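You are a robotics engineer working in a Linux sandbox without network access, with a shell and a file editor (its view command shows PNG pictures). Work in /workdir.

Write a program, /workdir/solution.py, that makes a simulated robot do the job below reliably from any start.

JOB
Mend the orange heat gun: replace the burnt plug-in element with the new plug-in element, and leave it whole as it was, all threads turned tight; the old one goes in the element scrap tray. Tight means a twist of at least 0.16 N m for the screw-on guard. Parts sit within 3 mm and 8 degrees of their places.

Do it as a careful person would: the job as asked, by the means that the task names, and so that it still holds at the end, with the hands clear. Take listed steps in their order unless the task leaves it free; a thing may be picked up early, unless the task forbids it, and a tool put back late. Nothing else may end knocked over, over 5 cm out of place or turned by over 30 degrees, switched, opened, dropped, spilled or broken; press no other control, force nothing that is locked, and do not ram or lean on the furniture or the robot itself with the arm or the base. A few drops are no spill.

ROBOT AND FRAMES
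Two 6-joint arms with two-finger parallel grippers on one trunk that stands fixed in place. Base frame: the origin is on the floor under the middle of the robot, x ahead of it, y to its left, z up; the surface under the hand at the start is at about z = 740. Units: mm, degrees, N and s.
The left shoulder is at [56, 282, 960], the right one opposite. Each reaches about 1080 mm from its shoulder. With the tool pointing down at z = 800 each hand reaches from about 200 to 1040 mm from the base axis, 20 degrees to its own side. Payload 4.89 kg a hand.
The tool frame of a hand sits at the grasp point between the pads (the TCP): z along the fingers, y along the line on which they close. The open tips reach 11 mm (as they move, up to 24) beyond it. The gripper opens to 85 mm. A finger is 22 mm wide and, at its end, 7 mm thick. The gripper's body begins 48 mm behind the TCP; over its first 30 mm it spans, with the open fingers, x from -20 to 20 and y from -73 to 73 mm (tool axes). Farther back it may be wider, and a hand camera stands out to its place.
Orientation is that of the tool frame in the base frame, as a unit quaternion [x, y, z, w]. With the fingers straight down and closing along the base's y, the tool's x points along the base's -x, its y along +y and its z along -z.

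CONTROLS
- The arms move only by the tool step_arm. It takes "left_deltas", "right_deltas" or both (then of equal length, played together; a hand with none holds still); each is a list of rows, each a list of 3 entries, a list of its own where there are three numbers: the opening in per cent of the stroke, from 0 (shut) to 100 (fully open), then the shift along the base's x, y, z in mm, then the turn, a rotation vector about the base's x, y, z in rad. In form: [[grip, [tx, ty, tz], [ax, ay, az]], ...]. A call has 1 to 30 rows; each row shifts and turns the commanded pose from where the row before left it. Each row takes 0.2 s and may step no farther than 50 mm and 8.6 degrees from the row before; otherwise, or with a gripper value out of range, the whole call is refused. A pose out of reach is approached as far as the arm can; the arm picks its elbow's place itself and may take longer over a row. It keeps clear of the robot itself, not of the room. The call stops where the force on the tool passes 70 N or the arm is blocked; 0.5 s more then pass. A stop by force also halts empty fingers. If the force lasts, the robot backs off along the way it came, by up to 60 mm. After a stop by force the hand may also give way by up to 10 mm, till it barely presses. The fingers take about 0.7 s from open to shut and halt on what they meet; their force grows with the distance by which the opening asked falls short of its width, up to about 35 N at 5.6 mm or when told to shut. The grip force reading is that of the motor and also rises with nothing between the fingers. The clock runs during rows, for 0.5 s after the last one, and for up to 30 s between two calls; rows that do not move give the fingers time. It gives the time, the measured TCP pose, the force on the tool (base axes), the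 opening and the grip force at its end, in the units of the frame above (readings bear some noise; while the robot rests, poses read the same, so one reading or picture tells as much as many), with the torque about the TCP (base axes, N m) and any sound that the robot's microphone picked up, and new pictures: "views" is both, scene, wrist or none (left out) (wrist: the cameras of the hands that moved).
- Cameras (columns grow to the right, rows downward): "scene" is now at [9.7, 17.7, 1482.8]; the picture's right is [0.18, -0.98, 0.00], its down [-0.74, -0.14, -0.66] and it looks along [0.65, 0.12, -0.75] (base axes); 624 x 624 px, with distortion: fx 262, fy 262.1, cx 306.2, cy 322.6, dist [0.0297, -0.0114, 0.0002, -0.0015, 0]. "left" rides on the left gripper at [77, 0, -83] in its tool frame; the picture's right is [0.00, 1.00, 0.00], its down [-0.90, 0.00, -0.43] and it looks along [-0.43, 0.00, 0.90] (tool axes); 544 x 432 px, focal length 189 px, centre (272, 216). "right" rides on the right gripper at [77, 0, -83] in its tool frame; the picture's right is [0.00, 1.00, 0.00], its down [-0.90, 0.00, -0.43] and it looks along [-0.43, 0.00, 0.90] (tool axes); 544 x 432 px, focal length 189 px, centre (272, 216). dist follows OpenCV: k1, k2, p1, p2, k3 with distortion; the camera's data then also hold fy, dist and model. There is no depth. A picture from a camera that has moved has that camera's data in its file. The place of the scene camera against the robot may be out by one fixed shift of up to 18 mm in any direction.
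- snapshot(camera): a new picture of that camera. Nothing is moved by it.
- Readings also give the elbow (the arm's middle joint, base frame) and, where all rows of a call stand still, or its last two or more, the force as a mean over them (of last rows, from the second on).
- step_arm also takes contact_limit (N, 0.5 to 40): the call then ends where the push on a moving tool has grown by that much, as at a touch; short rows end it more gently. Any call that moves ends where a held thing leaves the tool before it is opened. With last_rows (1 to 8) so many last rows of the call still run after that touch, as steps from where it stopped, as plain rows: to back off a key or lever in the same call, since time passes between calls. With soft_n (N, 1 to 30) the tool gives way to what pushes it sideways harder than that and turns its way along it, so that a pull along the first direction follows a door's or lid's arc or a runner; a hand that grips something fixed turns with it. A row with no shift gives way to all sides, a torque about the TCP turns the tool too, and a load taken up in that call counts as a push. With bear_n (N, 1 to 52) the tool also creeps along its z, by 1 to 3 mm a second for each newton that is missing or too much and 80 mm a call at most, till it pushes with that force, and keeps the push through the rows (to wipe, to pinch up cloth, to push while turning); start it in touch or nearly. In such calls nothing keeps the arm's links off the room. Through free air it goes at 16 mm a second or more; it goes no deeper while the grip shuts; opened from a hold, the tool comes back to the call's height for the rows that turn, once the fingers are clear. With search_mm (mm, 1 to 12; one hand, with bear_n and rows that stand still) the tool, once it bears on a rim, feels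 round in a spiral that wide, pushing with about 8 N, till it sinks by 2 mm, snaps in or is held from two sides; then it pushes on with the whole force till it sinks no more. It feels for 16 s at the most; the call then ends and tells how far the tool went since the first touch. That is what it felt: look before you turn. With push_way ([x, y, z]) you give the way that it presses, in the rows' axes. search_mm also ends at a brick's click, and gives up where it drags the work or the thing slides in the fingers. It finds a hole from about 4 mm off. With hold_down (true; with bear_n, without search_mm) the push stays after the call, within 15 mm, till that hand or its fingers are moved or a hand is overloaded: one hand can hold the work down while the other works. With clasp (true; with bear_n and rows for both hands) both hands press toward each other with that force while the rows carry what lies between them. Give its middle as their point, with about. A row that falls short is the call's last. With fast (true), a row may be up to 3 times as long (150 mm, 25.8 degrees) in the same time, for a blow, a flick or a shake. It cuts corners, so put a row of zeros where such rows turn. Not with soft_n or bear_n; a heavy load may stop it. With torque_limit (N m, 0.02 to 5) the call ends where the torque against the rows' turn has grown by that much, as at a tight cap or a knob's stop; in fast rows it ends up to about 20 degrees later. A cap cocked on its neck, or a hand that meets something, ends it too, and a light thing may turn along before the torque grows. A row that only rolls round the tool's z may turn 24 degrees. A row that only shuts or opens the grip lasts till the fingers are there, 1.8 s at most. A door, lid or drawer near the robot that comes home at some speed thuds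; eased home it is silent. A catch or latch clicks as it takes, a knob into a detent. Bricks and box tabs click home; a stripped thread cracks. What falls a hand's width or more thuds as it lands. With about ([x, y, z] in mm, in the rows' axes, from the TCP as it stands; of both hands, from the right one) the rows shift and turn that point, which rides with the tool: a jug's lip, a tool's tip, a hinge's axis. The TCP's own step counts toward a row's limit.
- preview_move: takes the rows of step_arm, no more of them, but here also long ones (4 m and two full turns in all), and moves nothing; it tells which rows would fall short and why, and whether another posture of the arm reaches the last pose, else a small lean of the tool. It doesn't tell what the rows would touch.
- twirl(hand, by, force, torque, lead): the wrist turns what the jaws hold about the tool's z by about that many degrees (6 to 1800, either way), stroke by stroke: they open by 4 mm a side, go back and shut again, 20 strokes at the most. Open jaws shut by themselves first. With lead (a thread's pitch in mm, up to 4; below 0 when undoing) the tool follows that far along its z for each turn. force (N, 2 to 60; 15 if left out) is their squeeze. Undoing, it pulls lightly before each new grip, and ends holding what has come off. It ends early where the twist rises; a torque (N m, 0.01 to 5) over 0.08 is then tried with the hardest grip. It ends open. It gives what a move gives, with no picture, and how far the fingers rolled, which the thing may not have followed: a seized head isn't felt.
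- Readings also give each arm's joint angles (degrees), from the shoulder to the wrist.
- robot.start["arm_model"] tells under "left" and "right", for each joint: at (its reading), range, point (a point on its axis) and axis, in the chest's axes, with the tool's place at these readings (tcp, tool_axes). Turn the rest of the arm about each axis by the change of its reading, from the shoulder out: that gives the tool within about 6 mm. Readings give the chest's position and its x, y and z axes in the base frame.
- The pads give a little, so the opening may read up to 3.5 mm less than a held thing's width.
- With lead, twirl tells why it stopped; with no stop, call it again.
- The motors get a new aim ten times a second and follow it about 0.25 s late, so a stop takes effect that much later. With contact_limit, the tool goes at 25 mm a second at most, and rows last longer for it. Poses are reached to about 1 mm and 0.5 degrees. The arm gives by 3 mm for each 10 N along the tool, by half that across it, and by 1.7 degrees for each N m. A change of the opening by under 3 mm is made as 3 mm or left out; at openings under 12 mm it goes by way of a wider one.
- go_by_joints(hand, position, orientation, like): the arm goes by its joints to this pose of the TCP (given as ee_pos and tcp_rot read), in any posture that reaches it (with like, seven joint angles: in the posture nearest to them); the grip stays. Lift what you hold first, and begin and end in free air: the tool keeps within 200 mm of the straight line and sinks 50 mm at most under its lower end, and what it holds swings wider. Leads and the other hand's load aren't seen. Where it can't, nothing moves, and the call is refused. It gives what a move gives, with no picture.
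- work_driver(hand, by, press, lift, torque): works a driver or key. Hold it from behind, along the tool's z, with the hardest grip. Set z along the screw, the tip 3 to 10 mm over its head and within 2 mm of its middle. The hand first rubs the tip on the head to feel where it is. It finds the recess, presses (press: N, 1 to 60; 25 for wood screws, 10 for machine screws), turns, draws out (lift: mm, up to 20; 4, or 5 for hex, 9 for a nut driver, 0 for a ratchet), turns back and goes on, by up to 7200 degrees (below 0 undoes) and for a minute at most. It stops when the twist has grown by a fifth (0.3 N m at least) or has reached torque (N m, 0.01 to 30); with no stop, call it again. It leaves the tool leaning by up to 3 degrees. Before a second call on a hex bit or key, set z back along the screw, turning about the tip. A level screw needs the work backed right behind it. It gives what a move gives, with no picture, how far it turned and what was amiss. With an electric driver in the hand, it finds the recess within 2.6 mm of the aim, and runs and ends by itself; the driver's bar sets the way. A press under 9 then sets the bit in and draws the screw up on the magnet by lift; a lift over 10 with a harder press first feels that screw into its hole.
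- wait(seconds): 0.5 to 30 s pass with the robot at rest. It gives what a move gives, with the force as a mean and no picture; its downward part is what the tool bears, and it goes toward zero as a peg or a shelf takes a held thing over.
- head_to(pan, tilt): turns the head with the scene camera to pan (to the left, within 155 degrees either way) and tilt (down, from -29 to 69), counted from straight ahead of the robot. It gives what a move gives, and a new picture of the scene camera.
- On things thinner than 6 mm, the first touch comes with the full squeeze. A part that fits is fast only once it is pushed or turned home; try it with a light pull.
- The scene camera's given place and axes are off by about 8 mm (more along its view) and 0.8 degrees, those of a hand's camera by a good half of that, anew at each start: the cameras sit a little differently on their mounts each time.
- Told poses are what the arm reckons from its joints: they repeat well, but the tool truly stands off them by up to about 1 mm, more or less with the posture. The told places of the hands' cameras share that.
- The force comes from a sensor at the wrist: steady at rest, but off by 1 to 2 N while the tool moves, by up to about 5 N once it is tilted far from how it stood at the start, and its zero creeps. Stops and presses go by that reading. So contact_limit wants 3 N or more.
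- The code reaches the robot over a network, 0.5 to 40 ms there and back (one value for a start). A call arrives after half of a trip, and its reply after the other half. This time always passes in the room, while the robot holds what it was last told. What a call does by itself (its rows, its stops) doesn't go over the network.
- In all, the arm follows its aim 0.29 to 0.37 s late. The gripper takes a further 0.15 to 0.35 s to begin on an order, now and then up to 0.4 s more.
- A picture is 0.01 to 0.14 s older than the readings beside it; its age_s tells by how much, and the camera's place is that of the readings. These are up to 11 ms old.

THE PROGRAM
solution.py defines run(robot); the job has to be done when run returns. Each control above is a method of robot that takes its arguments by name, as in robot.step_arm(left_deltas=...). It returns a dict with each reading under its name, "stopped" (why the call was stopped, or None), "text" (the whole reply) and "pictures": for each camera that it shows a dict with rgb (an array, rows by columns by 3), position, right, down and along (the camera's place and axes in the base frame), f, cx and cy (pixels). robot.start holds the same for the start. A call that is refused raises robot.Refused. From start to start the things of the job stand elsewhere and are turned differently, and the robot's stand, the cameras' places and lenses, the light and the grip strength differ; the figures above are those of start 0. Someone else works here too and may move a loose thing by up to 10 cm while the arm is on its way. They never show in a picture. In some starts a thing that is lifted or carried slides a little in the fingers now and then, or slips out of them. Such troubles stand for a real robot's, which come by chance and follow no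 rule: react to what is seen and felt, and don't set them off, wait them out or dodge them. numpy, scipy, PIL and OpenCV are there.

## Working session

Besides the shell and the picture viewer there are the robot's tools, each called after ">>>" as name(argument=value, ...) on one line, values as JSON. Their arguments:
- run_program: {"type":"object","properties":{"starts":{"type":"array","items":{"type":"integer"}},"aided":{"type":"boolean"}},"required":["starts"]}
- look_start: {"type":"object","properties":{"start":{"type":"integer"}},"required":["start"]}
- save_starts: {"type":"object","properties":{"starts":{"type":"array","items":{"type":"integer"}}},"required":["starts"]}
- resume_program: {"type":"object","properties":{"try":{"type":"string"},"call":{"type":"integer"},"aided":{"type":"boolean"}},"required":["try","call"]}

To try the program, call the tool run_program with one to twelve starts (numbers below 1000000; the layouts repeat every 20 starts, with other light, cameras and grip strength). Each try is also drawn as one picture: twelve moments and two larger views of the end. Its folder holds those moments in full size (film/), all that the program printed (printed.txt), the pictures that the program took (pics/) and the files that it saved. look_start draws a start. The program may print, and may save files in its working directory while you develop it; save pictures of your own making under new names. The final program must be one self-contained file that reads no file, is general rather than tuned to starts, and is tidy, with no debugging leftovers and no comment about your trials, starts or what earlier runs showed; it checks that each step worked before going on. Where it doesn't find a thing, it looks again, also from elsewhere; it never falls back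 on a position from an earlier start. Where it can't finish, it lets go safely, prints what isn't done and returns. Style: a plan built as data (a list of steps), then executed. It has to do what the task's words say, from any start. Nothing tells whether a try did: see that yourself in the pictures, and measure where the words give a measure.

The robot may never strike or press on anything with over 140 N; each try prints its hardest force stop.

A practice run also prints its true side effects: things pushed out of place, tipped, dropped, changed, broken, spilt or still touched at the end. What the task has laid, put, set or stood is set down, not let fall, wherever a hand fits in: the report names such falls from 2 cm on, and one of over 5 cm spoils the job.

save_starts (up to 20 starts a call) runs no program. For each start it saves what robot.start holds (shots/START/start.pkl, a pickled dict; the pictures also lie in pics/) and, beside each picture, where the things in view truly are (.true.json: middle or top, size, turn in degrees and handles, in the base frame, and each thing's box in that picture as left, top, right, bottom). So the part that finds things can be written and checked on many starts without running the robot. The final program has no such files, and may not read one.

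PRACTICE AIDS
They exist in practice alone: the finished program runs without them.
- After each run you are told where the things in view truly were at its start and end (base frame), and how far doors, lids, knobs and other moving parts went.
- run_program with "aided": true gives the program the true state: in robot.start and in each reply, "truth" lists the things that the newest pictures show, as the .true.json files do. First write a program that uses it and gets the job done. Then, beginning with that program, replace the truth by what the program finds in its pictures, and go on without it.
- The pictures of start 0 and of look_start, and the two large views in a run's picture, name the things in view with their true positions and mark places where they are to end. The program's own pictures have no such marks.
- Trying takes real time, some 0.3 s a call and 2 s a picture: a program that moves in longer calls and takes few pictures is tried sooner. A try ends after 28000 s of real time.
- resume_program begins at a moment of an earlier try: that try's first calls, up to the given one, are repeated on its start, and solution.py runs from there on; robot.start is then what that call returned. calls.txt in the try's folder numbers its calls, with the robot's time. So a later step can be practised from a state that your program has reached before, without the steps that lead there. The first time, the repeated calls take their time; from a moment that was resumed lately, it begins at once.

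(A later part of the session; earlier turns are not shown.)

```bash
cd /workdir; wc -l dev/main.py; sed -n 1,420p dev/main.py
```

```text
1300 dev/main.py
"""Replace the burnt plug-in element of the orange heat gun.

The left hand holds the gun by its handle. The right hand takes off the nozzle, the guard and
the outlet tube with its sleeve, swaps the element and builds the hot end up again. Every part
is measured with the right hand's camera just before it is gripped or built upon.

Lengths are in mm, angles in degrees. The pose of a thing is [x, y, z, heading, tilt].
"""
import re
from contextlib import suppress
from dataclasses import dataclass

import cv2
import numpy as np
from scipy.optimize import least_squares
from scipy.spatial.transform import Rotation

BENCH = 740.0           # height of the work surface
STROKE = 85.0           # widest opening of the jaws
HOVER = 38.0            # height of the TCP over a thing while it is measured
CLEARANCE = 18.0        # gap under a carried part
LOWEST = 27.0           # least height of the TCP over the bench at which the fingers can shut
GUARD_PITCH = 2.0
GUARD_TURNS = 3.0
GUARD_TORQUE = 0.3      # N m, well over the 0.16 that counts as tight
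UP = np.array([0.0, 0.0, 1.0])
X, Y, Z, HEADING, TILT = range(5)


class Trouble(Exception):
    """A step did not work."""


class Dropped(Trouble):
    """The part is no longer in the hand."""


def turn(axis, degrees):
    return Rotation.from_euler(axis, degrees, degrees=True).as_matrix()


def tool(heading, lean=0.0):
    """Fingers down, with the camera toward the heading and the wrist leaning the same way."""
    return turn('z', heading) @ turn('y', lean) @ np.diag([1.0, -1.0, -1.0])


def spin_between(first, second):
    return Rotation.from_matrix(second @ first.T).as_rotvec()


def fold(angle, period):
    return (angle + period / 2) % period - period / 2


def suits_wrist(heading):
    """With the camera pointing away from the robot, the right wrist would be at its stop."""
    return abs(fold(heading - 205, 360)) <= 115


def distance(a, b):
    return float(np.hypot(a[X] - b[X], a[Y] - b[Y]))


# ---------------------------------------------------------------- what the things look like

RISE, FALL, RIDGE = (-1, 0, 1), (1, 0, -1), (-0.5, 1, -0.5)


@dataclass
class Probes:
    """Points of a model; at each, three samples along its normal are weighed up."""
    points: np.ndarray
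    normals: np.ndarray
    weights: tuple
    layer: str
    contrast: float
    gap: float = 1.2


@dataclass(eq=False)
class Shape:
    probes: list
    round: bool = True      # a round shape is described with its x axis toward the camera


def circle(radius, z, start, end, count):
    angles = np.radians(start + (end - start) * (np.arange(count) + 0.5) / count)
    return np.stack([radius * np.cos(angles), radius * np.sin(angles), np.full(count, z)], 1)


def arc(radius, z, start, end, count, *look):
    return Probes(circle(radius, z, start, end, count), circle(1, 0, start, end, count), *look)


def slot_edge(half_length, half_width, end_count, *look):
    """The slot lies half a facet off the nozzle's heading, so that the pads meet flats."""
    points, normals = [], []
    for side in (1, -1):
        points += [(x, side * half_width, 0) for x in np.linspace(-23, 23, 14)]
        points += [(side * half_length, y * half_width, 0) for y in np.linspace(-0.45, 0.45, end_count)]
        normals += [(0, side, 0)] * 14 + [(side, 0, 0)] * end_count
    spin = turn('z', -HALF_FACET).T
    return Probes(np.array(points) @ spin, np.array(normals) @ spin, *look)


def coloured(layer, points, expected=True):
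    points = np.array(points, float)
    return Probes(points, np.zeros_like(points), (0, 1 if expected else -1, 0), layer, 0.3)


def outline(half_x, half_y, z):
    steps = np.linspace(-1, 1, 5)
    return [(i * half_x, j * half_y, z) for i in steps for j in steps if max(abs(i), abs(j)) == 1]


HALF_FACET = 7.5
SLOT = Shape([slot_edge(25.8, 1.3, 3, RISE, 'light', 15, 1.0),
              slot_edge(28.3, 3.45, 5, FALL, 'light', 15, 1.0)], round=False)
RIM = Shape([arc(16.55, 0, 0, 360, 60, RIDGE, 'light', 6, 1.6)])
BORE = Shape([arc(18.15, 0, 0, 360, 48, RISE, 'light', 6),
              arc(23.8, -1.4, 110, 250, 16, RISE, 'green', 6)])
CAP = Shape([arc(14.3, -1.5, 95, 265, 24, FALL, 'tan', 20),
             arc(14.55, -8.2, -80, 80, 20, FALL, 'tan', 20)])
SOCKET = Shape([arc(11.1, -10, 110, 250, 20, FALL, 'yellow', 8),
                arc(11.1, -2, -70, 70, 20, FALL, 'yellow', 8)])

GUN = Shape([coloured('orange', [(0, y, z) for y in (-14, 0, 14, 45) for z in (50, 65, 78)]),
             coloured('dark', [(0, y, z) for y in (-12, 12) for z in (120, 135, 150)]),
             coloured('dark', [(0, y, 45) for y in (115, 130, 145)]),
             coloured('rust', [(-51, y, 8) for y in range(-50, 180, 22)]),
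             coloured('rust', [(-72, y, 0) for y in range(-50, 180, 32)], False),
             coloured('rust', [(x, y, 0) for x in (-50, -20) for y in (-76, 202)], False)], round=False)
SPARE = Shape([coloured('white', circle(6, 91, 0, 360, 7)),
               coloured('white', circle(24, 5, -110, 110, 6)),
               coloured('backdrop', circle(46, 0, -130, 130, 8)),
               coloured('backdrop', [*circle(30, 91, 80, 280, 6), (0, -26, 65), (0, 26, 65)]),
               coloured('white', [(0, 0, 62)], False)])
SLEEVE = Shape([coloured('mica', circle(21, z, -40, 40, 5)) for z in (-6, -12, -18)])
TRAY = Shape([coloured('red', outline(69, 54, 33) + outline(30, 25, 33)),
              coloured('red', outline(83, 68, 28), False)], round=False)


@dataclass(frozen=True)
class Side:
    """A part lying on the bench. The shape's origin is under its grip point, x is toward its top."""
    shape: Shape
    tilt: float     # of its axis, from upright
    grip: float     # the grip point, from its foot
    rest: float     # the grip point, over the bench


def side(tilt, grip, rest, sections, *marks):
    """Sections are (x, half width) from foot to top; the marks tell the ends apart."""
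    (foot, _), (top, _) = sections[0], sections[-1]
    inside = [(x, y * half, rest) for x, half in sections for y in (-0.5, 0, 0.5)]
    around = ([(x, y * (half + 6), rest) for x, half in sections for y in (-1, 1)]
              + [(x, y, rest) for x in (foot - 13, top + 13) for y in (-8, 0, 8)])
    probes = [coloured('backdrop', inside, False), coloured('backdrop', around), *marks]
    return Side(Shape(probes, round=False), tilt, grip, rest)


def band(layer, x, z, expected=True):
    return coloured(layer, [(x, y, z) for y in (-7, -2, 2, 7)], expected)


@dataclass(frozen=True)
class Part:
    name: str
    shape: Shape    # what its top looks like
    height: float
    seat: float     # its foot over the bench when it is built in
    below: float    # top of what it goes onto, over the bench
    grip: float     # the TCP over its foot
    width: float    # between the pads
    play: float     # how far over its seat it may rest before it is fastened
    side: Side


ELEMENT_SECTIONS = [(-72, 11), (-62, 15), (-45, 15), (-25, 15), (-5, 15), (10, 14)]
NOZZLE_MOUTH = Probes(circle(20, 0, 120, 240, 10) @ turn('y', 114).T + [-10, 0, 27],
                      np.tile([1.0, 0, 0], (10, 1)), RISE, 'light', 25, 3.0)
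NOZZLE = Part('nozzle', SLOT, 58, 222, 240, 24, 40.6, 13.5,
              side(114, 11, 22, [(-12, 14), (-1, 20), (12, 20), (22, 21), (31, 22), (37, 23)],
                   NOZZLE_MOUTH, band('dark', -10, 27)))
GUARD = Part('guard', BORE, 55, 132, 240, 63, 51.6, 12.0,
             side(98, 38, 28, [(-35, 31), (-26, 31), (-12, 26), (0, 26), (13, 25)],
                  coloured('dark', [(x, y, 31) for x in (-36, -33, -30, -27) for y in (-28, -26, 26, 28)]),
                  coloured('backdrop', [(x, y, 26) for x in range(-16, 20, 5) for y in (-28, 28)])))
TUBE = Part('outlet tube', RIM, 98, 142, 222, 73, 36.0, 5.0,
            side(94, 75, 19, [(-71, 23), (-55, 21), (-40, 21), (-20, 18), (0, 18), (19, 18)],
                 band('mica', -62, 24), band('mica', -47, 24), band('mica', 0, 24, False)))
BURNT = Part('burnt element', CAP, 90, 132, 142, 83, 29.0, 4.0,
             side(91, 76, 15, ELEMENT_SECTIONS,
                  band('dark', -61, 20, False), band('dark', -30, 20), band('dark', -2, 20)))
NEW = Part('new element', CAP, 90, 132, 142, 83, 29.0, 4.0,
           side(91, 76, 15, ELEMENT_SECTIONS,
                band('white', -61, 20), band('white', 11, 20), band('white', -2, 20, False)))
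SLEEVE_TOP = 180.0
HOLDER_FLOOR = 3.0
TRAY_FLOOR = 4.0
HANDLE = (70.0, 75.0, 48.7)     # where it is held: out from the barrel, over the bench, width

# Upright cylinders (x, y, radius, top) round the gun, its stand and the left hand on its handle.
GUN_BULK = ([(0, 0, 32, 290), (0, 0, 52, 75), (-40, 102, 32, 600), (40, 102, 32, 600)]
            + [(0, y, 32, 110) for y in (40, 80)] + [(0, y, 48, 600) for y in (140, 190, 240)])


def underside(opening):
    """Points on the lowest faces of the hand, in the tool's frame."""
    fingers = [(x, side * (opening / 2 + out), z) for x in (-12, 0, 12) for side in (1, -1)
               for out, z in ((0, 20), (8, 20), (22, -20))]
    knuckles = [(x, y, -45) for x in (-20, 0, 20) for y in np.linspace(-73, 73, 11)]
    camera = [(x, y, -65) for x in (40, 60, 80, 100) for y in (-25, 0, 25)]
    return np.array(fingers + knuckles + camera + [(-42, y, -90) for y in (-25, 0, 25)])


# ---------------------------------------------------------------- seeing

class View:
    """A picture, with its camera's pose corrected by a mount error (shift, turn)."""

    def __init__(self, picture, mount=np.zeros(6)):
        self.picture = picture
        self.remount(mount)
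        rgb = cv2.GaussianBlur(np.asarray(picture['rgb'], np.float32), (0, 0), 0.6)
        red, green, blue = cv2.split(rgb)
        hue, saturation, value = cv2.split(cv2.cvtColor(rgb / 255, cv2.COLOR_RGB2HSV))
        hue = (hue + 90) % 360 - 90
        bench = (hue > 85) & (hue < 185) & (saturation > 0.14) & (value > 0.06)
        level = np.median(value[bench]) if bench.sum() > 500 else np.median(value)
        colours = {
            'bench': bench,
            'red': (hue > -15) & (hue < 7.5) & (saturation > 0.45) & (value > 0.12),
            'rust': (hue >= 7.5) & (hue < 32) & (saturation > 0.4),
            'orange': (hue > 13) & (hue < 32) & (saturation > 0.6) & (value > 0.9 * level),
            'white': (saturation < 0.42) & (value > 1.15 * level) & ~bench,
            'mica': (hue > 25) & (hue < 65) & (saturation > 0.28) & (value > 0.8 * level),
            'dark': (value < 0.75 * level) & ((saturation < 0.5) | (value < 0.1))}
        colours['backdrop'] = bench | colours['red']
        self.layers = {name: 2 * mask.astype(np.float32) - 1 for name, mask in colours.items()}
        self.layers.update(light=(red + green + blue) / 3, yellow=(red + green) / 2 - blue,
                           green=green - (red + blue) / 2, tan=np.minimum.reduce([red, 1.25 * green, 1.6 * blue]))

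    def remount(self, mount):
        axes = np.array([self.picture[key] for key in ('right', 'down', 'along')], float)
        self.origin = np.array(self.picture['position'], float) + mount[:3] @ axes
        self.axes = Rotation.from_rotvec(mount[3:], degrees=True).as_matrix() @ axes

    def pixels(self, points):
        picture = self.picture
        local = (points - self.origin) @ self.axes.T
        depth = np.maximum(local[..., 2], 1e-3)
        x, y = local[..., 0] / depth, local[..., 1] / depth
        if picture.get('dist') is not None:
            k1, k2, p1, p2, k3 = picture['dist']
            square = np.minimum(x * x + y * y, 2.5)
            scale = 1 + square * (k1 + square * (k2 + square * k3))
            x, y = (x * scale + 2 * p1 * x * y + p2 * (square + 2 * x * x),
                    y * scale + 2 * p2 * x * y + p1 * (square + 2 * y * y))
        return np.stack([picture['cx'] + picture['f'] * x,
                         picture['cy'] + picture.get('fy', picture['f']) * y], -1) - 0.5

    def sample(self, layer, points):
        """Values of a layer at a table of points."""
        pixels = np.clip(self.pixels(points), -9, 9999).astype(np.float32)
        return cv2.remap(self.layers[layer], pixels, None, cv2.INTER_LINEAR)

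    def attitude(self, shape, pose):
        away = self.origin - pose[:3]
        heading = np.degrees(np.arctan2(away[Y], away[X])) if shape.round else pose[HEADING]
        return turn('z', heading) @ turn('y', pose[TILT])

    def response(self, probes, points, normals):
        return sum(weight * self.sample(probes.layer, points + side * probes.gap * normals)
                   for side, weight in zip((-1, 0, 1), probes.weights) if weight) / probes.contrast

    def scores(self, shape, pose, shifts):
        """How well the shape matches at each of the shifts from the pose, from -1 to 1."""
        attitude = self.attitude(shape, pose).T
        return np.concatenate([
            np.tanh(self.response(probes, (probes.points @ attitude + pose[:3])[:, None] + shifts,
                                  (probes.normals @ attitude)[:, None]))
            for probes in shape.probes]).mean(0)

    def search(self, shape, pose, radius, turns=(0,), step=1.25, taken=()):
        """The best score and pose within the radius, at the pose's height, but not in line with taken points."""
        grid = np.arange(-(radius // step), radius // step + 1) * step
        shifts = np.array([(x, y, 0) for x in grid for y in grid if np.hypot(x, y) <= radius])
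        for point in taken:
            ray = point[:3] - self.origin
            in_line = self.origin + ray * (pose[Z] - self.origin[Z]) / ray[Z]
            shifts = shifts[np.linalg.norm(shifts + pose[:3] - in_line, axis=1) > 18 + 2 * step]
        tiles = np.round(shifts / (64 * step)) @ (1, 1000, 0)
        best = (-1.0, pose)
        for tile in np.unique(tiles):
            middle = shifts[tiles == tile].mean(0)
            local = shifts[tiles == tile] - middle
            for spin in turns:
                trial = pose + [*middle, spin, 0]
                scores = self.scores(shape, trial, local)
                if scores.max() > best[0]:
                    best = (scores.max(), trial + [*local[scores.argmax()], 0, 0])
        return best

    def search_colours(self, shape, near, radius, turns=(0,), step=6.0):
        """Like search, for a thing on the bench; gives the middle of the best matches."""
        pose = self.search(shape, np.array([near[X], near[Y], BENCH, 0, 0]), radius, turns, step)[1]
        grid = np.linspace(-2.5 * step, 2.5 * step, 15)
        shifts = np.array([(x, y, 0) for x in grid for y in grid])
        scores = self.scores(shape, pose, shifts)
        return scores.max(), pose + [*shifts[scores > scores.max() - 0.04].mean(0), 0, 0]

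    def trace(self, shape, pose, reach):
        """For each probe the pixel of its edge, the direction across that edge and a weight."""
        attitude = self.attitude(shape, pose).T
        steps = np.linspace(-reach, reach, 41)
        found = []
        for probes in shape.probes:
            points, normals = probes.points @ attitude + pose[:3], probes.normals @ attitude
            profile = self.response(probes, points[:, None] + steps[:, None] * normals[:, None], normals[:, None])
            profile = cv2.GaussianBlur(profile, (9, 1), 1.5, borderType=cv2.BORDER_REPLICATE)
            peak = profile.argmax(1)
            weight = np.clip(profile.max(1) - 0.3, 0, 1) * (peak > 0) * (peak < len(steps) - 1)
            edge = points + steps[peak, None] * normals
            pixel = self.pixels(edge)
            along = self.pixels(edge + 0.1 * np.cross(normals, attitude[2])) - pixel
            across = along[:, ::-1] * (1, -1) / np.linalg.norm(along, axis=1, keepdims=True)
            found.append((pixel, across, weight))
        return [np.concatenate(column) for column in zip(*found)]

    def misfit(self, shape, pose, edges):
        pixel, across, weight = edges
        points = np.concatenate([probes.points for probes in shape.probes])
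        return weight * ((self.pixels(points @ self.attitude(shape, pose).T + pose[:3]) - pixel) * across).sum(1)

    def support(self, shape, pose):
        """The share of the shape's probes that lie on an edge."""
        edges = self.trace(shape, pose, 1.4)
        return float(np.mean((edges[2] > 0.15) & (np.abs(self.misfit(shape, pose, edges)) < 0.9 * edges[2])))

    def patch(self, point, half_width, half_height):
        size = (2 * half_width + 1, 2 * half_height + 1)
        return cv2.getRectSubPix(self.layers['light'], size, tuple(map(float, self.pixels(point))))


def solve(residuals, size):
    start = least_squares(residuals, np.zeros(size), loss='soft_l1', f_scale=0.5).x
    return least_squares(residuals, start, loss='cauchy', f_scale=0.4).x


def fit(views, shape, pose, free):
    """Move the free entries of the pose till the shape lies on the edges in all views."""
    moves = np.eye(5)[list(free) + ([] if shape.round else [HEADING])]
    for reach in (2.5, 1.8, 1.4):
        traced = [view.trace(shape, pose, reach) for view in views]

        def residuals(change):
            misfits = [view.misfit(shape, pose + change @ moves, edges) for view, edges in zip(views, traced)]
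            return np.concatenate(misfits + [0.03 * change])

        pose = pose + np.clip(solve(residuals, len(moves)), -8, 8) @ moves
    return pose


def fit_mount(sightings, cap):
    """The camera's mount error and the cap's pose that explain all sightings of the cap."""
    spread = np.array([6, 6, 6, 0.5, 0.5, 0.5, 50, 50, 0.7])

    def residuals(values):
        for view, _ in sightings:
            view.remount(values[:6])
        misfits = [view.misfit(CAP, cap + [*values[6:], 0, 0], edges) for view, edges in sightings]
        return np.concatenate(misfits + [0.4 * values / spread])

    values = solve(residuals, 9)
    residuals(values)
    return values[:6], cap + [*values[6:], 0, 0]


# ---------------------------------------------------------------- moving

class Arm:
    """One arm. Both arms share the newest readings.

    Rows act on the commanded pose, which is not read out; aim and attitude keep count of it.
    """

    def __init__(self, robot, side, readings):
        self.robot, self.side, self.readings = robot, side, readings
        self.opening = STROKE
        self.clicked = False        # the last sound of a push fit was its going home
        self.aim, self.attitude = self.position, self.rotation

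    def reading(self, name):
        return np.array(self.readings[f'{self.side}_{name}'], float)

    @property
    def position(self):
        return self.reading('ee_pos')

    @property
    def rotation(self):
        return Rotation.from_quat(self.reading('tcp_rot')).as_matrix()

    @property
    def width(self):
        return float(self.reading('width'))

    def call(self, control, **arguments):
        reply = getattr(self.robot, control)(**arguments)
        self.readings.update(reply)
        for sound in re.findall('snap|pop', str(reply.get('heard'))):
            self.clicked = sound == 'snap'
        return reply

    def row(self, shift=(0, 0, 0), spin=(0, 0, 0)):
        return [100 * self.opening / STROKE, [float(v) for v in shift], [float(v) for v in spin]]

    def count(self, rows):
        for _, shift, spin in rows:
```

```bash
cd /workdir; sed -n 420,860p dev/main.py
```

```text
        for _, shift, spin in rows:
            self.aim = self.aim + shift
            self.attitude = Rotation.from_rotvec(spin).as_matrix() @ self.attitude
        return rows

    def trust_readings(self, share=1.0):
        self.count([self.row(share * (self.position - self.aim), share * spin_between(self.attitude, self.rotation))])

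    def play(self, rows, **options):
        """Run the rows; the reply's "stopped" is set only by a touch that was asked for."""
        reply = self.call('step_arm', **{f'{self.side}_deltas': rows}, **options)
        self.count(rows)
        if reply['stopped']:
            self.trust_readings()
            if 'left the tool' in reply['stopped']:
                raise Dropped('the part slipped out of the fingers')
            if 'contact_limit' not in options:
                raise Trouble(f'the {self.side} arm was stopped: {reply["stopped"]}')
        return reply

    def force(self):
        """The mean force on the resting tool."""
        self.call('wait', seconds=0.5)
        return self.reading('mean force')

    def set_opening(self, opening):
        self.opening = min(opening, STROKE)
        self.play([self.row()] * 2)

    def roll(self, degrees):
        count = int(abs(degrees) // 23) + 1
        self.play([self.row(spin=np.radians(degrees / count) * self.attitude[:, 2])] * count + [self.row()])

    def unwind(self, rotation):
        """Do a long roll toward the rotation first, the way that the wrist has room for."""
        quaternion = Rotation.from_matrix(self.rotation.T @ rotation).as_quat()
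        twist = fold(2 * np.degrees(np.arctan2(quaternion[2], quaternion[3])), 360)
        wrist = self.reading('joint angles')[-1]
        twist = fold(wrist + twist, 360) - wrist
        if abs(twist) > 100:
            self.roll(twist)

    def move(self, position, rotation=None, touch=None):
        """Go straight to the pose. With touch (N), tell whether something stopped the hand."""
        if rotation is None:
            rotation = self.attitude
        self.unwind(rotation)
        for _ in range(2):
            shift, spin = position - self.aim, spin_between(self.attitude, rotation)
            count = min(int(max(np.linalg.norm(shift) / 35, np.degrees(np.linalg.norm(spin)) / 8)) + 1, 29)
            rows = [self.row(shift / count, spin / count)] * count
            if touch:
                return bool(self.play(rows, contact_limit=touch)['stopped'])
            self.play(rows + [self.row()])
            if np.linalg.norm(position - self.position) < 2.5:
                self.trust_readings(0.25)
                return False
            self.trust_readings()
        raise Trouble(f'the {self.side} hand cannot reach {np.round(position)}')

    def move_z(self, z, touch=None):
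        return self.move([*self.aim[:2], z], touch=touch)

    def settle(self, position, rotation):
        """Go to the pose, and again if the hand has come to rest beside it."""
        for _ in range(3):
            self.move(position, rotation)
            if distance(position, self.position) < 0.7:
                break

    def travel(self, position, rotation, height):
        """Rise to the height, cross over and come down to the position."""
        if self.position[Z] < height - 2:
            self.move(self.drawn_in([*self.aim[:2], height], self.attitude))
        self.move(self.drawn_in([*position[:2], max(height, position[Z])], rotation), rotation)
        if np.linalg.norm(position - self.aim) > 2:
            self.move(position, rotation)

    def reaches(self, position, rotation):
        """Whether the hand gets there with that lean; its roll makes no difference."""
        lean = Rotation.align_vectors([rotation[:, 2]], [self.attitude[:, 2]])[0].as_rotvec()
        rows = [self.row(position - self.aim, lean)]
        return 'short by' not in self.robot.preview_move(**{f'{self.side}_deltas': rows})['text']

    def drawn_in(self, position, rotation):
        """The position, drawn toward the robot as far as it lies out of reach."""
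        trials = (np.multiply(position, (share, share, 1)) for share in np.arange(1, 0.7, -0.04))
        return next((trial for trial in trials if self.reaches(trial, rotation)), np.array(position))

    def twirl(self, **arguments):
        reply = self.call('twirl', hand=self.side, **arguments)
        self.trust_readings()
        self.opening = 0.0 if 'still held' in (reply['stopped'] or '') else self.width
        return reply['stopped'] or '', abs(reply['fingers rolled'])


@dataclass
class Hold:
    """How a part sits in the right hand, and how it looked when it was gripped."""
    part: Part
    top: np.ndarray             # the middle of its top, in the tool's frame
    spin: float                 # its heading less the hand's
    lean: float                 # the lean of the hand at which it is upright
    bias: np.ndarray = 0.0      # what a fit in the hand's picture adds to its pose
    patch: np.ndarray = None    # the picture of its top's nearest edge


# ---------------------------------------------------------------- the job

class Job:
    def __init__(self, robot):
        self.robot = robot
        readings = dict(robot.start)
        self.left, self.right = Arm(robot, 'left', readings), Arm(robot, 'right', readings)
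        self.bench = BENCH
        self.mount = np.zeros(6)
        self.lean = 0.0
        self.heading = -90 + HALF_FACET     # of the right hand at work, and of the nozzle
        self.axis = None                    # x and y of the gun's barrel
        self.overview = None
        self.tray = None
        self.holder = None                  # x and y of the new element's holder
        self.jaw_offsets = []               # how far beside the TCP the jaws were seen to shut
        self.spots = None                   # points of the bench, and the bare room round each
        self.room = None
        self.places = {}                    # part -> pose of its top where it stands loose
        self.hold = None
        self.gun_held = False

    # ---- looking

    def look(self):
        return View(self.right.call('snapshot', camera='right')['pictures']['right'], self.mount)

    def on_gun(self, height):
        return np.array([*self.axis, self.bench + height, self.heading, 0.0])

    def gun_frame(self, x, y, z):
        """A point given from the foot of the barrel, with y along the handle."""
        return np.array([*self.axis, self.bench]) + turn('z', self.heading + 90 - HALF_FACET) @ [x, y, z]

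    @property
    def ceiling(self):
        """The height at which the hand and its load clear everything on the bench."""
        return self.bench + max(part.below + part.grip for part in (GUARD, TUBE)) + CLEARANCE

    def go(self, position, rotation):
        """Take the right hand there, over the top of the gun unless it is all but there."""
        hand = self.right
        near = distance(position, hand.position) < 30 and np.linalg.norm(spin_between(hand.rotation, rotation)) < 0.3
        hand.travel(position, rotation, position[Z] if near else self.ceiling)

    def taken(self):
        """Points on the loose parts whose places are known."""
        return [place[:3] - down * UP for place in self.places.values() for down in (0, 25, 50)]

    def sight(self, shape, guess, radius, turns=(0,), taken=()):
        """One picture: the view and the pose of the shape near the guess, or None."""
        view = self.look()
        score, pose = view.search(shape, guess, radius, (0,) if shape.round else turns, taken=taken)
        pose = fit([view], shape, pose, (X, Y))
        return (view, pose) if score > 0.45 and view.support(shape, pose) > 0.5 else None

    def hover(self, place, height):
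        """Take the hand over the place, higher if things are in the way; False if it cannot get there."""
        position, rotation = np.array([*place[:2], min(height, self.ceiling)]), tool(self.heading, self.lean)
        if self.clearance(position, rotation, STROKE) < 15:
            position[Z] = self.ceiling
        if not self.right.reaches(position, rotation):
            return False
        self.go(position, rotation)
        return True

    def seek(self, shape, guess, radius):
        """Look for the shape from higher up, from several sides."""
        for side in ((0, 0), (-60, -50), (-60, 50), (0, -90), (-110, 0)):
            if self.hover(guess[:2] + side, guess[Z] + 130):
                seen = self.sight(shape, guess, radius, range(-88, 89, 4), self.taken())
                if seen and seen[0].support(shape, seen[1]) > 0.72:
                    return seen[1]
        return None

    def spot_on_gun(self, shape, height, what):
        """Hover over the shape that tops the gun; gives the view and the pose seen in it."""
        guess = self.on_gun(height)
        self.right.opening = STROKE
        for _ in range(5):
            self.go(guess[:3] + HOVER * UP, tool(self.heading, self.lean))
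            seen = self.sight(shape, guess, 25, range(-12, 13, 3))
            if seen and distance(seen[1], guess) < 12:
                self.axis = seen[1][:2]
                return seen
            guess = seen[1] if seen else self.seek(shape, guess, 120)
            if guess is None:
                break
        raise Trouble(f'the {what} is not to be seen')

    def measure_on_gun(self, shape, height, what):
        """The pose of the shape that tops the gun, with its true height, from two sides."""
        for roll in (180, 135, 100, 160):
            first = self.spot_on_gun(shape, height, what)
            roll *= 1 if self.right.reading('joint angles')[-1] < -10 else -1
            self.right.roll(roll)
            second = self.sight(shape, first[1], 18, (-3, 0, 3))
            self.right.roll(-roll)
            if second:
                pose = self.triangulate(shape, first, second)
                if min(view.support(shape, pose) for view, _ in (first, second)) > 0.45:
                    self.axis = pose[:2]
                    return pose
        raise Trouble(f'the views of the {what} do not agree')

    @staticmethod
    def triangulate(shape, first, second):
        rays = [pose[:3] - view.origin for view, pose in (first, second)]
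        lengths = np.linalg.lstsq(np.stack([rays[0], -rays[1]], 1), second[0].origin - first[0].origin, rcond=None)[0]
        start = np.array([*(first[0].origin + lengths[0] * rays[0]), *first[1][3:]])
        return fit((first[0], second[0]), shape, start, (X, Y, Z))

    def measure_built_in(self, part):
        return self.measure_on_gun(part.shape, part.seat + part.height, part.name)

    def locate(self, part):
        """Hover over a loose part, wherever it has got to, till it is seen where it was expected."""
        shape, hand = part.shape, self.right
        for _ in range(7):
            guess = self.places[part]
            hand.opening = part.width + 24
            self.go(guess[:3] + HOVER * UP, tool(self.grip_heading(part, guess), self.lean))
            seen = self.sight(shape, guess, 25, range(-12, 13, 3))
            pose = seen[1] if seen else self.retrieve(part, guess)
            pose[HEADING] = self.heading + (0 if shape.round else fold(pose[HEADING] - self.heading, 180))
            self.places[part] = pose
            if seen and distance(pose, guess) < 5:
                return pose
        raise Trouble(f'the views of the {part.name} do not agree')

    # ---- keeping clear

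    def obstacles(self, but):
        """Upright cylinders (x, y, radius, top) round all that is known to stand on the bench."""
        cylinders = [(*self.gun_frame(x, y, 0)[:2], *size) for x, y, *size in GUN_BULK]
        cylinders += [(*pose[:2], max(part.width / 2 + 6, 22), pose[Z] - self.bench)
                      for part, pose in self.places.items() if part is not but]
        if self.tray is not None:
            walls = np.array(outline(72, 57, 0)) @ turn('z', self.tray[HEADING]).T + self.tray[:3]
            cylinders += [(*point[:2], 12, 36) for point in walls] + [(*self.holder, 32, 15)]
        return np.array(cylinders)

    def clearance(self, position, rotation, opening, but=None):
        """The least gap between the right hand at that pose and the things, but for one part."""
        cylinders = self.obstacles(but)
        points = (underside(opening) @ rotation.T + position - self.bench * UP)[:, None]
        beside = np.linalg.norm(points[..., :2] - cylinders[:, :2], axis=-1) - cylinders[:, 2]
        return np.maximum(beside, points[..., Z] - cylinders[:, 3]).min()

    def grip_heading(self, part, pose):
        """The hand's heading for a loose part: the usual one, unless something is in the way."""
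        is_round = part.shape.round
        usual = self.heading if is_round else pose[HEADING]
        grip = pose[:3] + (part.grip - part.height) * UP

        def merit(spin):
            gap = self.clearance(grip, tool(usual + spin, self.lean), part.width + 24, part)
            return min(gap, 8) - 0.005 * abs(spin) - 0.02 * abs(fold(spin, 180))

        spin = max((spin for spin in range(-165, 181, 15)
                    if suits_wrist(usual + spin) and (is_round or abs(fold(spin, 180)) <= 45)), key=merit)
        if merit(spin) < -8:
            raise Trouble(f'there is no room to grip the {part.name}')
        return usual + spin

    def free_spot(self, part, lane=0.0):
        """A pose for the part on the bare bench, with room all round it and a free lane to its right."""
        def away_from(place):
            offsets = self.spots - place[:2]
            return np.linalg.norm(offsets - np.clip(offsets, 0, (0, lane)), axis=-1)

        offsets = self.spots - self.axis
        spare = np.minimum.reduce([self.room - 60, away_from(self.left.reading('elbow')) - 350,
                                   -140 - offsets[..., X], 70 - offsets[..., Y]]
                                  + [away_from(cylinder) - cylinder[2] - (95 if cylinder[3] > 50 else 65)
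                                     for cylinder in self.obstacles(part)])
        merit = np.minimum(spare, 15) - 0.1 * np.abs(away_from(self.axis) - 235)
        best = np.unravel_index(merit.argmax(), merit.shape)
        if spare[best] < -20:
            raise Trouble('there is no room on the bench')
        return np.array([*self.spots[best], self.bench + part.height, self.heading, 0.0])

    # ---- getting ready

    def find_gun(self):
        views = [View(picture) for picture in self.robot.start['pictures'].values()]
        for direction in ((0, 50), (25, 45), (-25, 45), (0, 35), None):
            score, pose = max((view.search_colours(GUN, (650, 100), 450, range(-30, 31, 15), 8) for view in views),
                              key=lambda match: match[0])
            if score > 0.65:
                self.axis, self.heading = pose[:2], self.heading + pose[HEADING]
                return
            if direction:
                reply = self.right.call('head_to', pan=direction[0], tilt=direction[1])
                views = [View(reply['pictures']['scene'])]
        raise Trouble('the gun is not to be seen')

    def find_new_element(self):
        self.left.opening = 72.0
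        self.left.move([self.axis[X] - 80, self.axis[Y] + 300, self.bench + 410], tool(90))
        for side in ((-50, -130), (-90, -230), (-130, -40), (-10, -260)):
            self.right.move([*(self.axis + side), self.bench + 380], tool(180))
            view = self.look()
            self.overview = self.overview or view
            score, pose = view.search_colours(SPARE, self.axis, 420, step=4)
            if score > 0.7:
                self.places[NEW] = pose + [0, 0, HOLDER_FLOOR + NEW.height, 0, 0]
                return
        raise Trouble('the new element is not to be seen')

    def calibrate_camera(self):
        """Find how the camera sits on the hand by looking at the element's cap from all round."""
        stations = [(-90, 0, 0, 130), (-90, 0, 0, 30), (-180, 25, 0, 40), (-180, 0, -60, 70),
                    (-270, 0, 0, 30), (-270, 0, 0, 130), (-180, 0, 20, 100)]
        for _ in range(3):
            cap, sightings = self.places[NEW], []
            self.right.move([*cap[:2], cap[Z] + 170], tool(-90))
            for heading, lean, aside, height in stations:
                position, rotation = cap[:3] + [0, aside, height], tool(heading, lean)
                if self.clearance(position, rotation, STROKE, NEW) < 10:
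                    position[Z] = self.ceiling
                self.right.move(position, rotation)
                view = self.look()
                score, pose = view.search(CAP, cap, 30)
                pose = fit([view], CAP, pose, (X, Y, Z))
                if score > 0.5 and view.support(CAP, pose) > 0.6:
                    sightings.append((view, view.trace(CAP, pose, 1.4)))
                    self.mount, cap = fit_mount(sightings, self.places[NEW])
            if sum(view.support(CAP, cap) > 0.65 for view, _ in sightings) >= len(stations) - 1:
                self.places[NEW], self.holder = cap, cap[:2]
                self.bench = cap[Z] - HOLDER_FLOOR - NEW.height
                self.overview.remount(self.mount)
                return
            self.mount = np.zeros(6)
            self.right.move_z(self.ceiling)
            self.find_new_element()
        raise Trouble('the views of the new element do not agree')

    def measure_gun(self):
        """Lean the hand as little as lets it reach over the gun; find the barrel's axis."""
        guess = self.on_gun(NOZZLE.seat + NOZZLE.height)
        score, pose = self.overview.search(SLOT, guess, 70, range(-20, 21, 4))
        if score > 0.45:
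            self.axis, self.heading = pose[:2], pose[HEADING]
        self.right.travel(self.gun_frame(-40, -130, self.ceiling - self.bench), tool(self.heading), self.ceiling)
        top = np.array([*self.axis, self.ceiling + 22])
        leans = [lean for lean in (0, 6, 12, 18, 24) if self.right.reaches(top, tool(self.heading, lean))]
        if not leans:
            raise Trouble('the gun is out of reach')
        self.lean = leans[0]
        self.heading = self.measure_on_gun(SLOT, NOZZLE.seat + NOZZLE.height, NOZZLE.name)[HEADING]

    def survey_bench(self):
        """Find the tray, and map where the bench is bare."""
        score, self.tray = self.overview.search_colours(TRAY, self.axis, 480, range(0, 180, 12))
        if score < 0.7:
            self.find_tray(self.gun_frame(-80, -220, 0), 400)
        step = 5.0
        grid = np.stack(np.meshgrid(np.arange(-400, 0, step), np.arange(-520, 220, step), indexing='ij'), -1)
        self.spots = grid + self.axis
        points = np.dstack([self.spots, np.full(grid.shape[:2], self.bench)])
        bare = cv2.medianBlur((self.overview.sample('bench', points) > 0).astype(np.uint8), 7)
        self.room = step * cv2.distanceTransform(np.pad(bare, 1), cv2.DIST_L2, 5)[1:-1, 1:-1]

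    def find_tray(self, near, radius):
        """Look from behind the tray, so that what the hand holds hides none of it."""
        for side in ((-10, 70), (-80, 50), (-40, -60), (-100, 130)):
            if self.hover(near[:2] + side, self.ceiling):
                score, pose = self.look().search_colours(TRAY, near, radius, range(0, 180, 12))
                if score > 0.7:
                    self.tray = pose
                    return
        raise Trouble('the scrap tray is not to be seen')

    def hold_gun(self):
        out, height, width = HANDLE
        for _ in range(3):
            rotation = tool(self.heading + 180 - HALF_FACET, 30)
            handle, along, across = self.gun_frame(0, out, height), rotation[:, 2], rotation[:, 1]
            self.left.move(handle - 150 * along, rotation)
            self.left.move(handle - 75 * along, rotation)
            self.gun_held = True
            if self.sight(SLOT, self.on_gun(NOZZLE.seat + NOZZLE.height), 3):
                if not self.left.move(handle, rotation, touch=8):
                    break
            self.let_go_of_gun()
            self.heading = self.measure_built_in(NOZZLE)[HEADING]
        else:
            raise Trouble('the left hand does not get round the handle')
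        unloaded = self.left.force()
        self.left.set_opening(0)
        for _ in range(4):
            strain = (self.left.force() - unloaded) @ across
            if abs(strain) < 1.5:
                break
            self.left.play([self.left.row(0.15 * strain * across)])
        if abs(self.left.width - width) > 4:
            raise Trouble('the left hand did not get hold of the handle')

    def let_go_of_gun(self):
        if self.gun_held:
            self.left.set_opening(72)
            self.left.move(self.left.position - 150 * self.left.rotation[:, 2])
            self.gun_held = False

    # ---- gripping and carrying

    def hand_heading(self):
        side = -self.right.rotation[:, 1]
        return np.degrees(np.arctan2(side[Y], side[X])) - 90

    def held_pose(self):
        hand, hold = self.right, self.hold
        heading = self.hand_heading()
        lean = -np.degrees(np.arcsin(hand.rotation[Z, 0]))
        return np.array([*(hand.position + hand.rotation @ hold.top), heading + hold.spin, lean - hold.lean])

    def hand_for(self, pose):
        """The hand's position and rotation that put the held part upright at the pose."""
        rotation = tool(pose[HEADING] - self.hold.spin, self.hold.lean)
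        return pose[:3] - rotation @ self.hold.top, rotation

    @property
    def jaw_offset(self):
        return float(np.median(self.jaw_offsets or [0.0]))

    def grip_point(self, part, pose, rotation):
        """Where the TCP has to be for the jaws to shut evenly on the part."""
        return pose[:3] + (part.grip - part.height) * UP - self.jaw_offset * rotation[:, 1]

    def close_on(self, part, pose):
        """Shut the jaws; True if they have the part that stands at the pose."""
        hand = self.right
        hand.set_opening(0)
```

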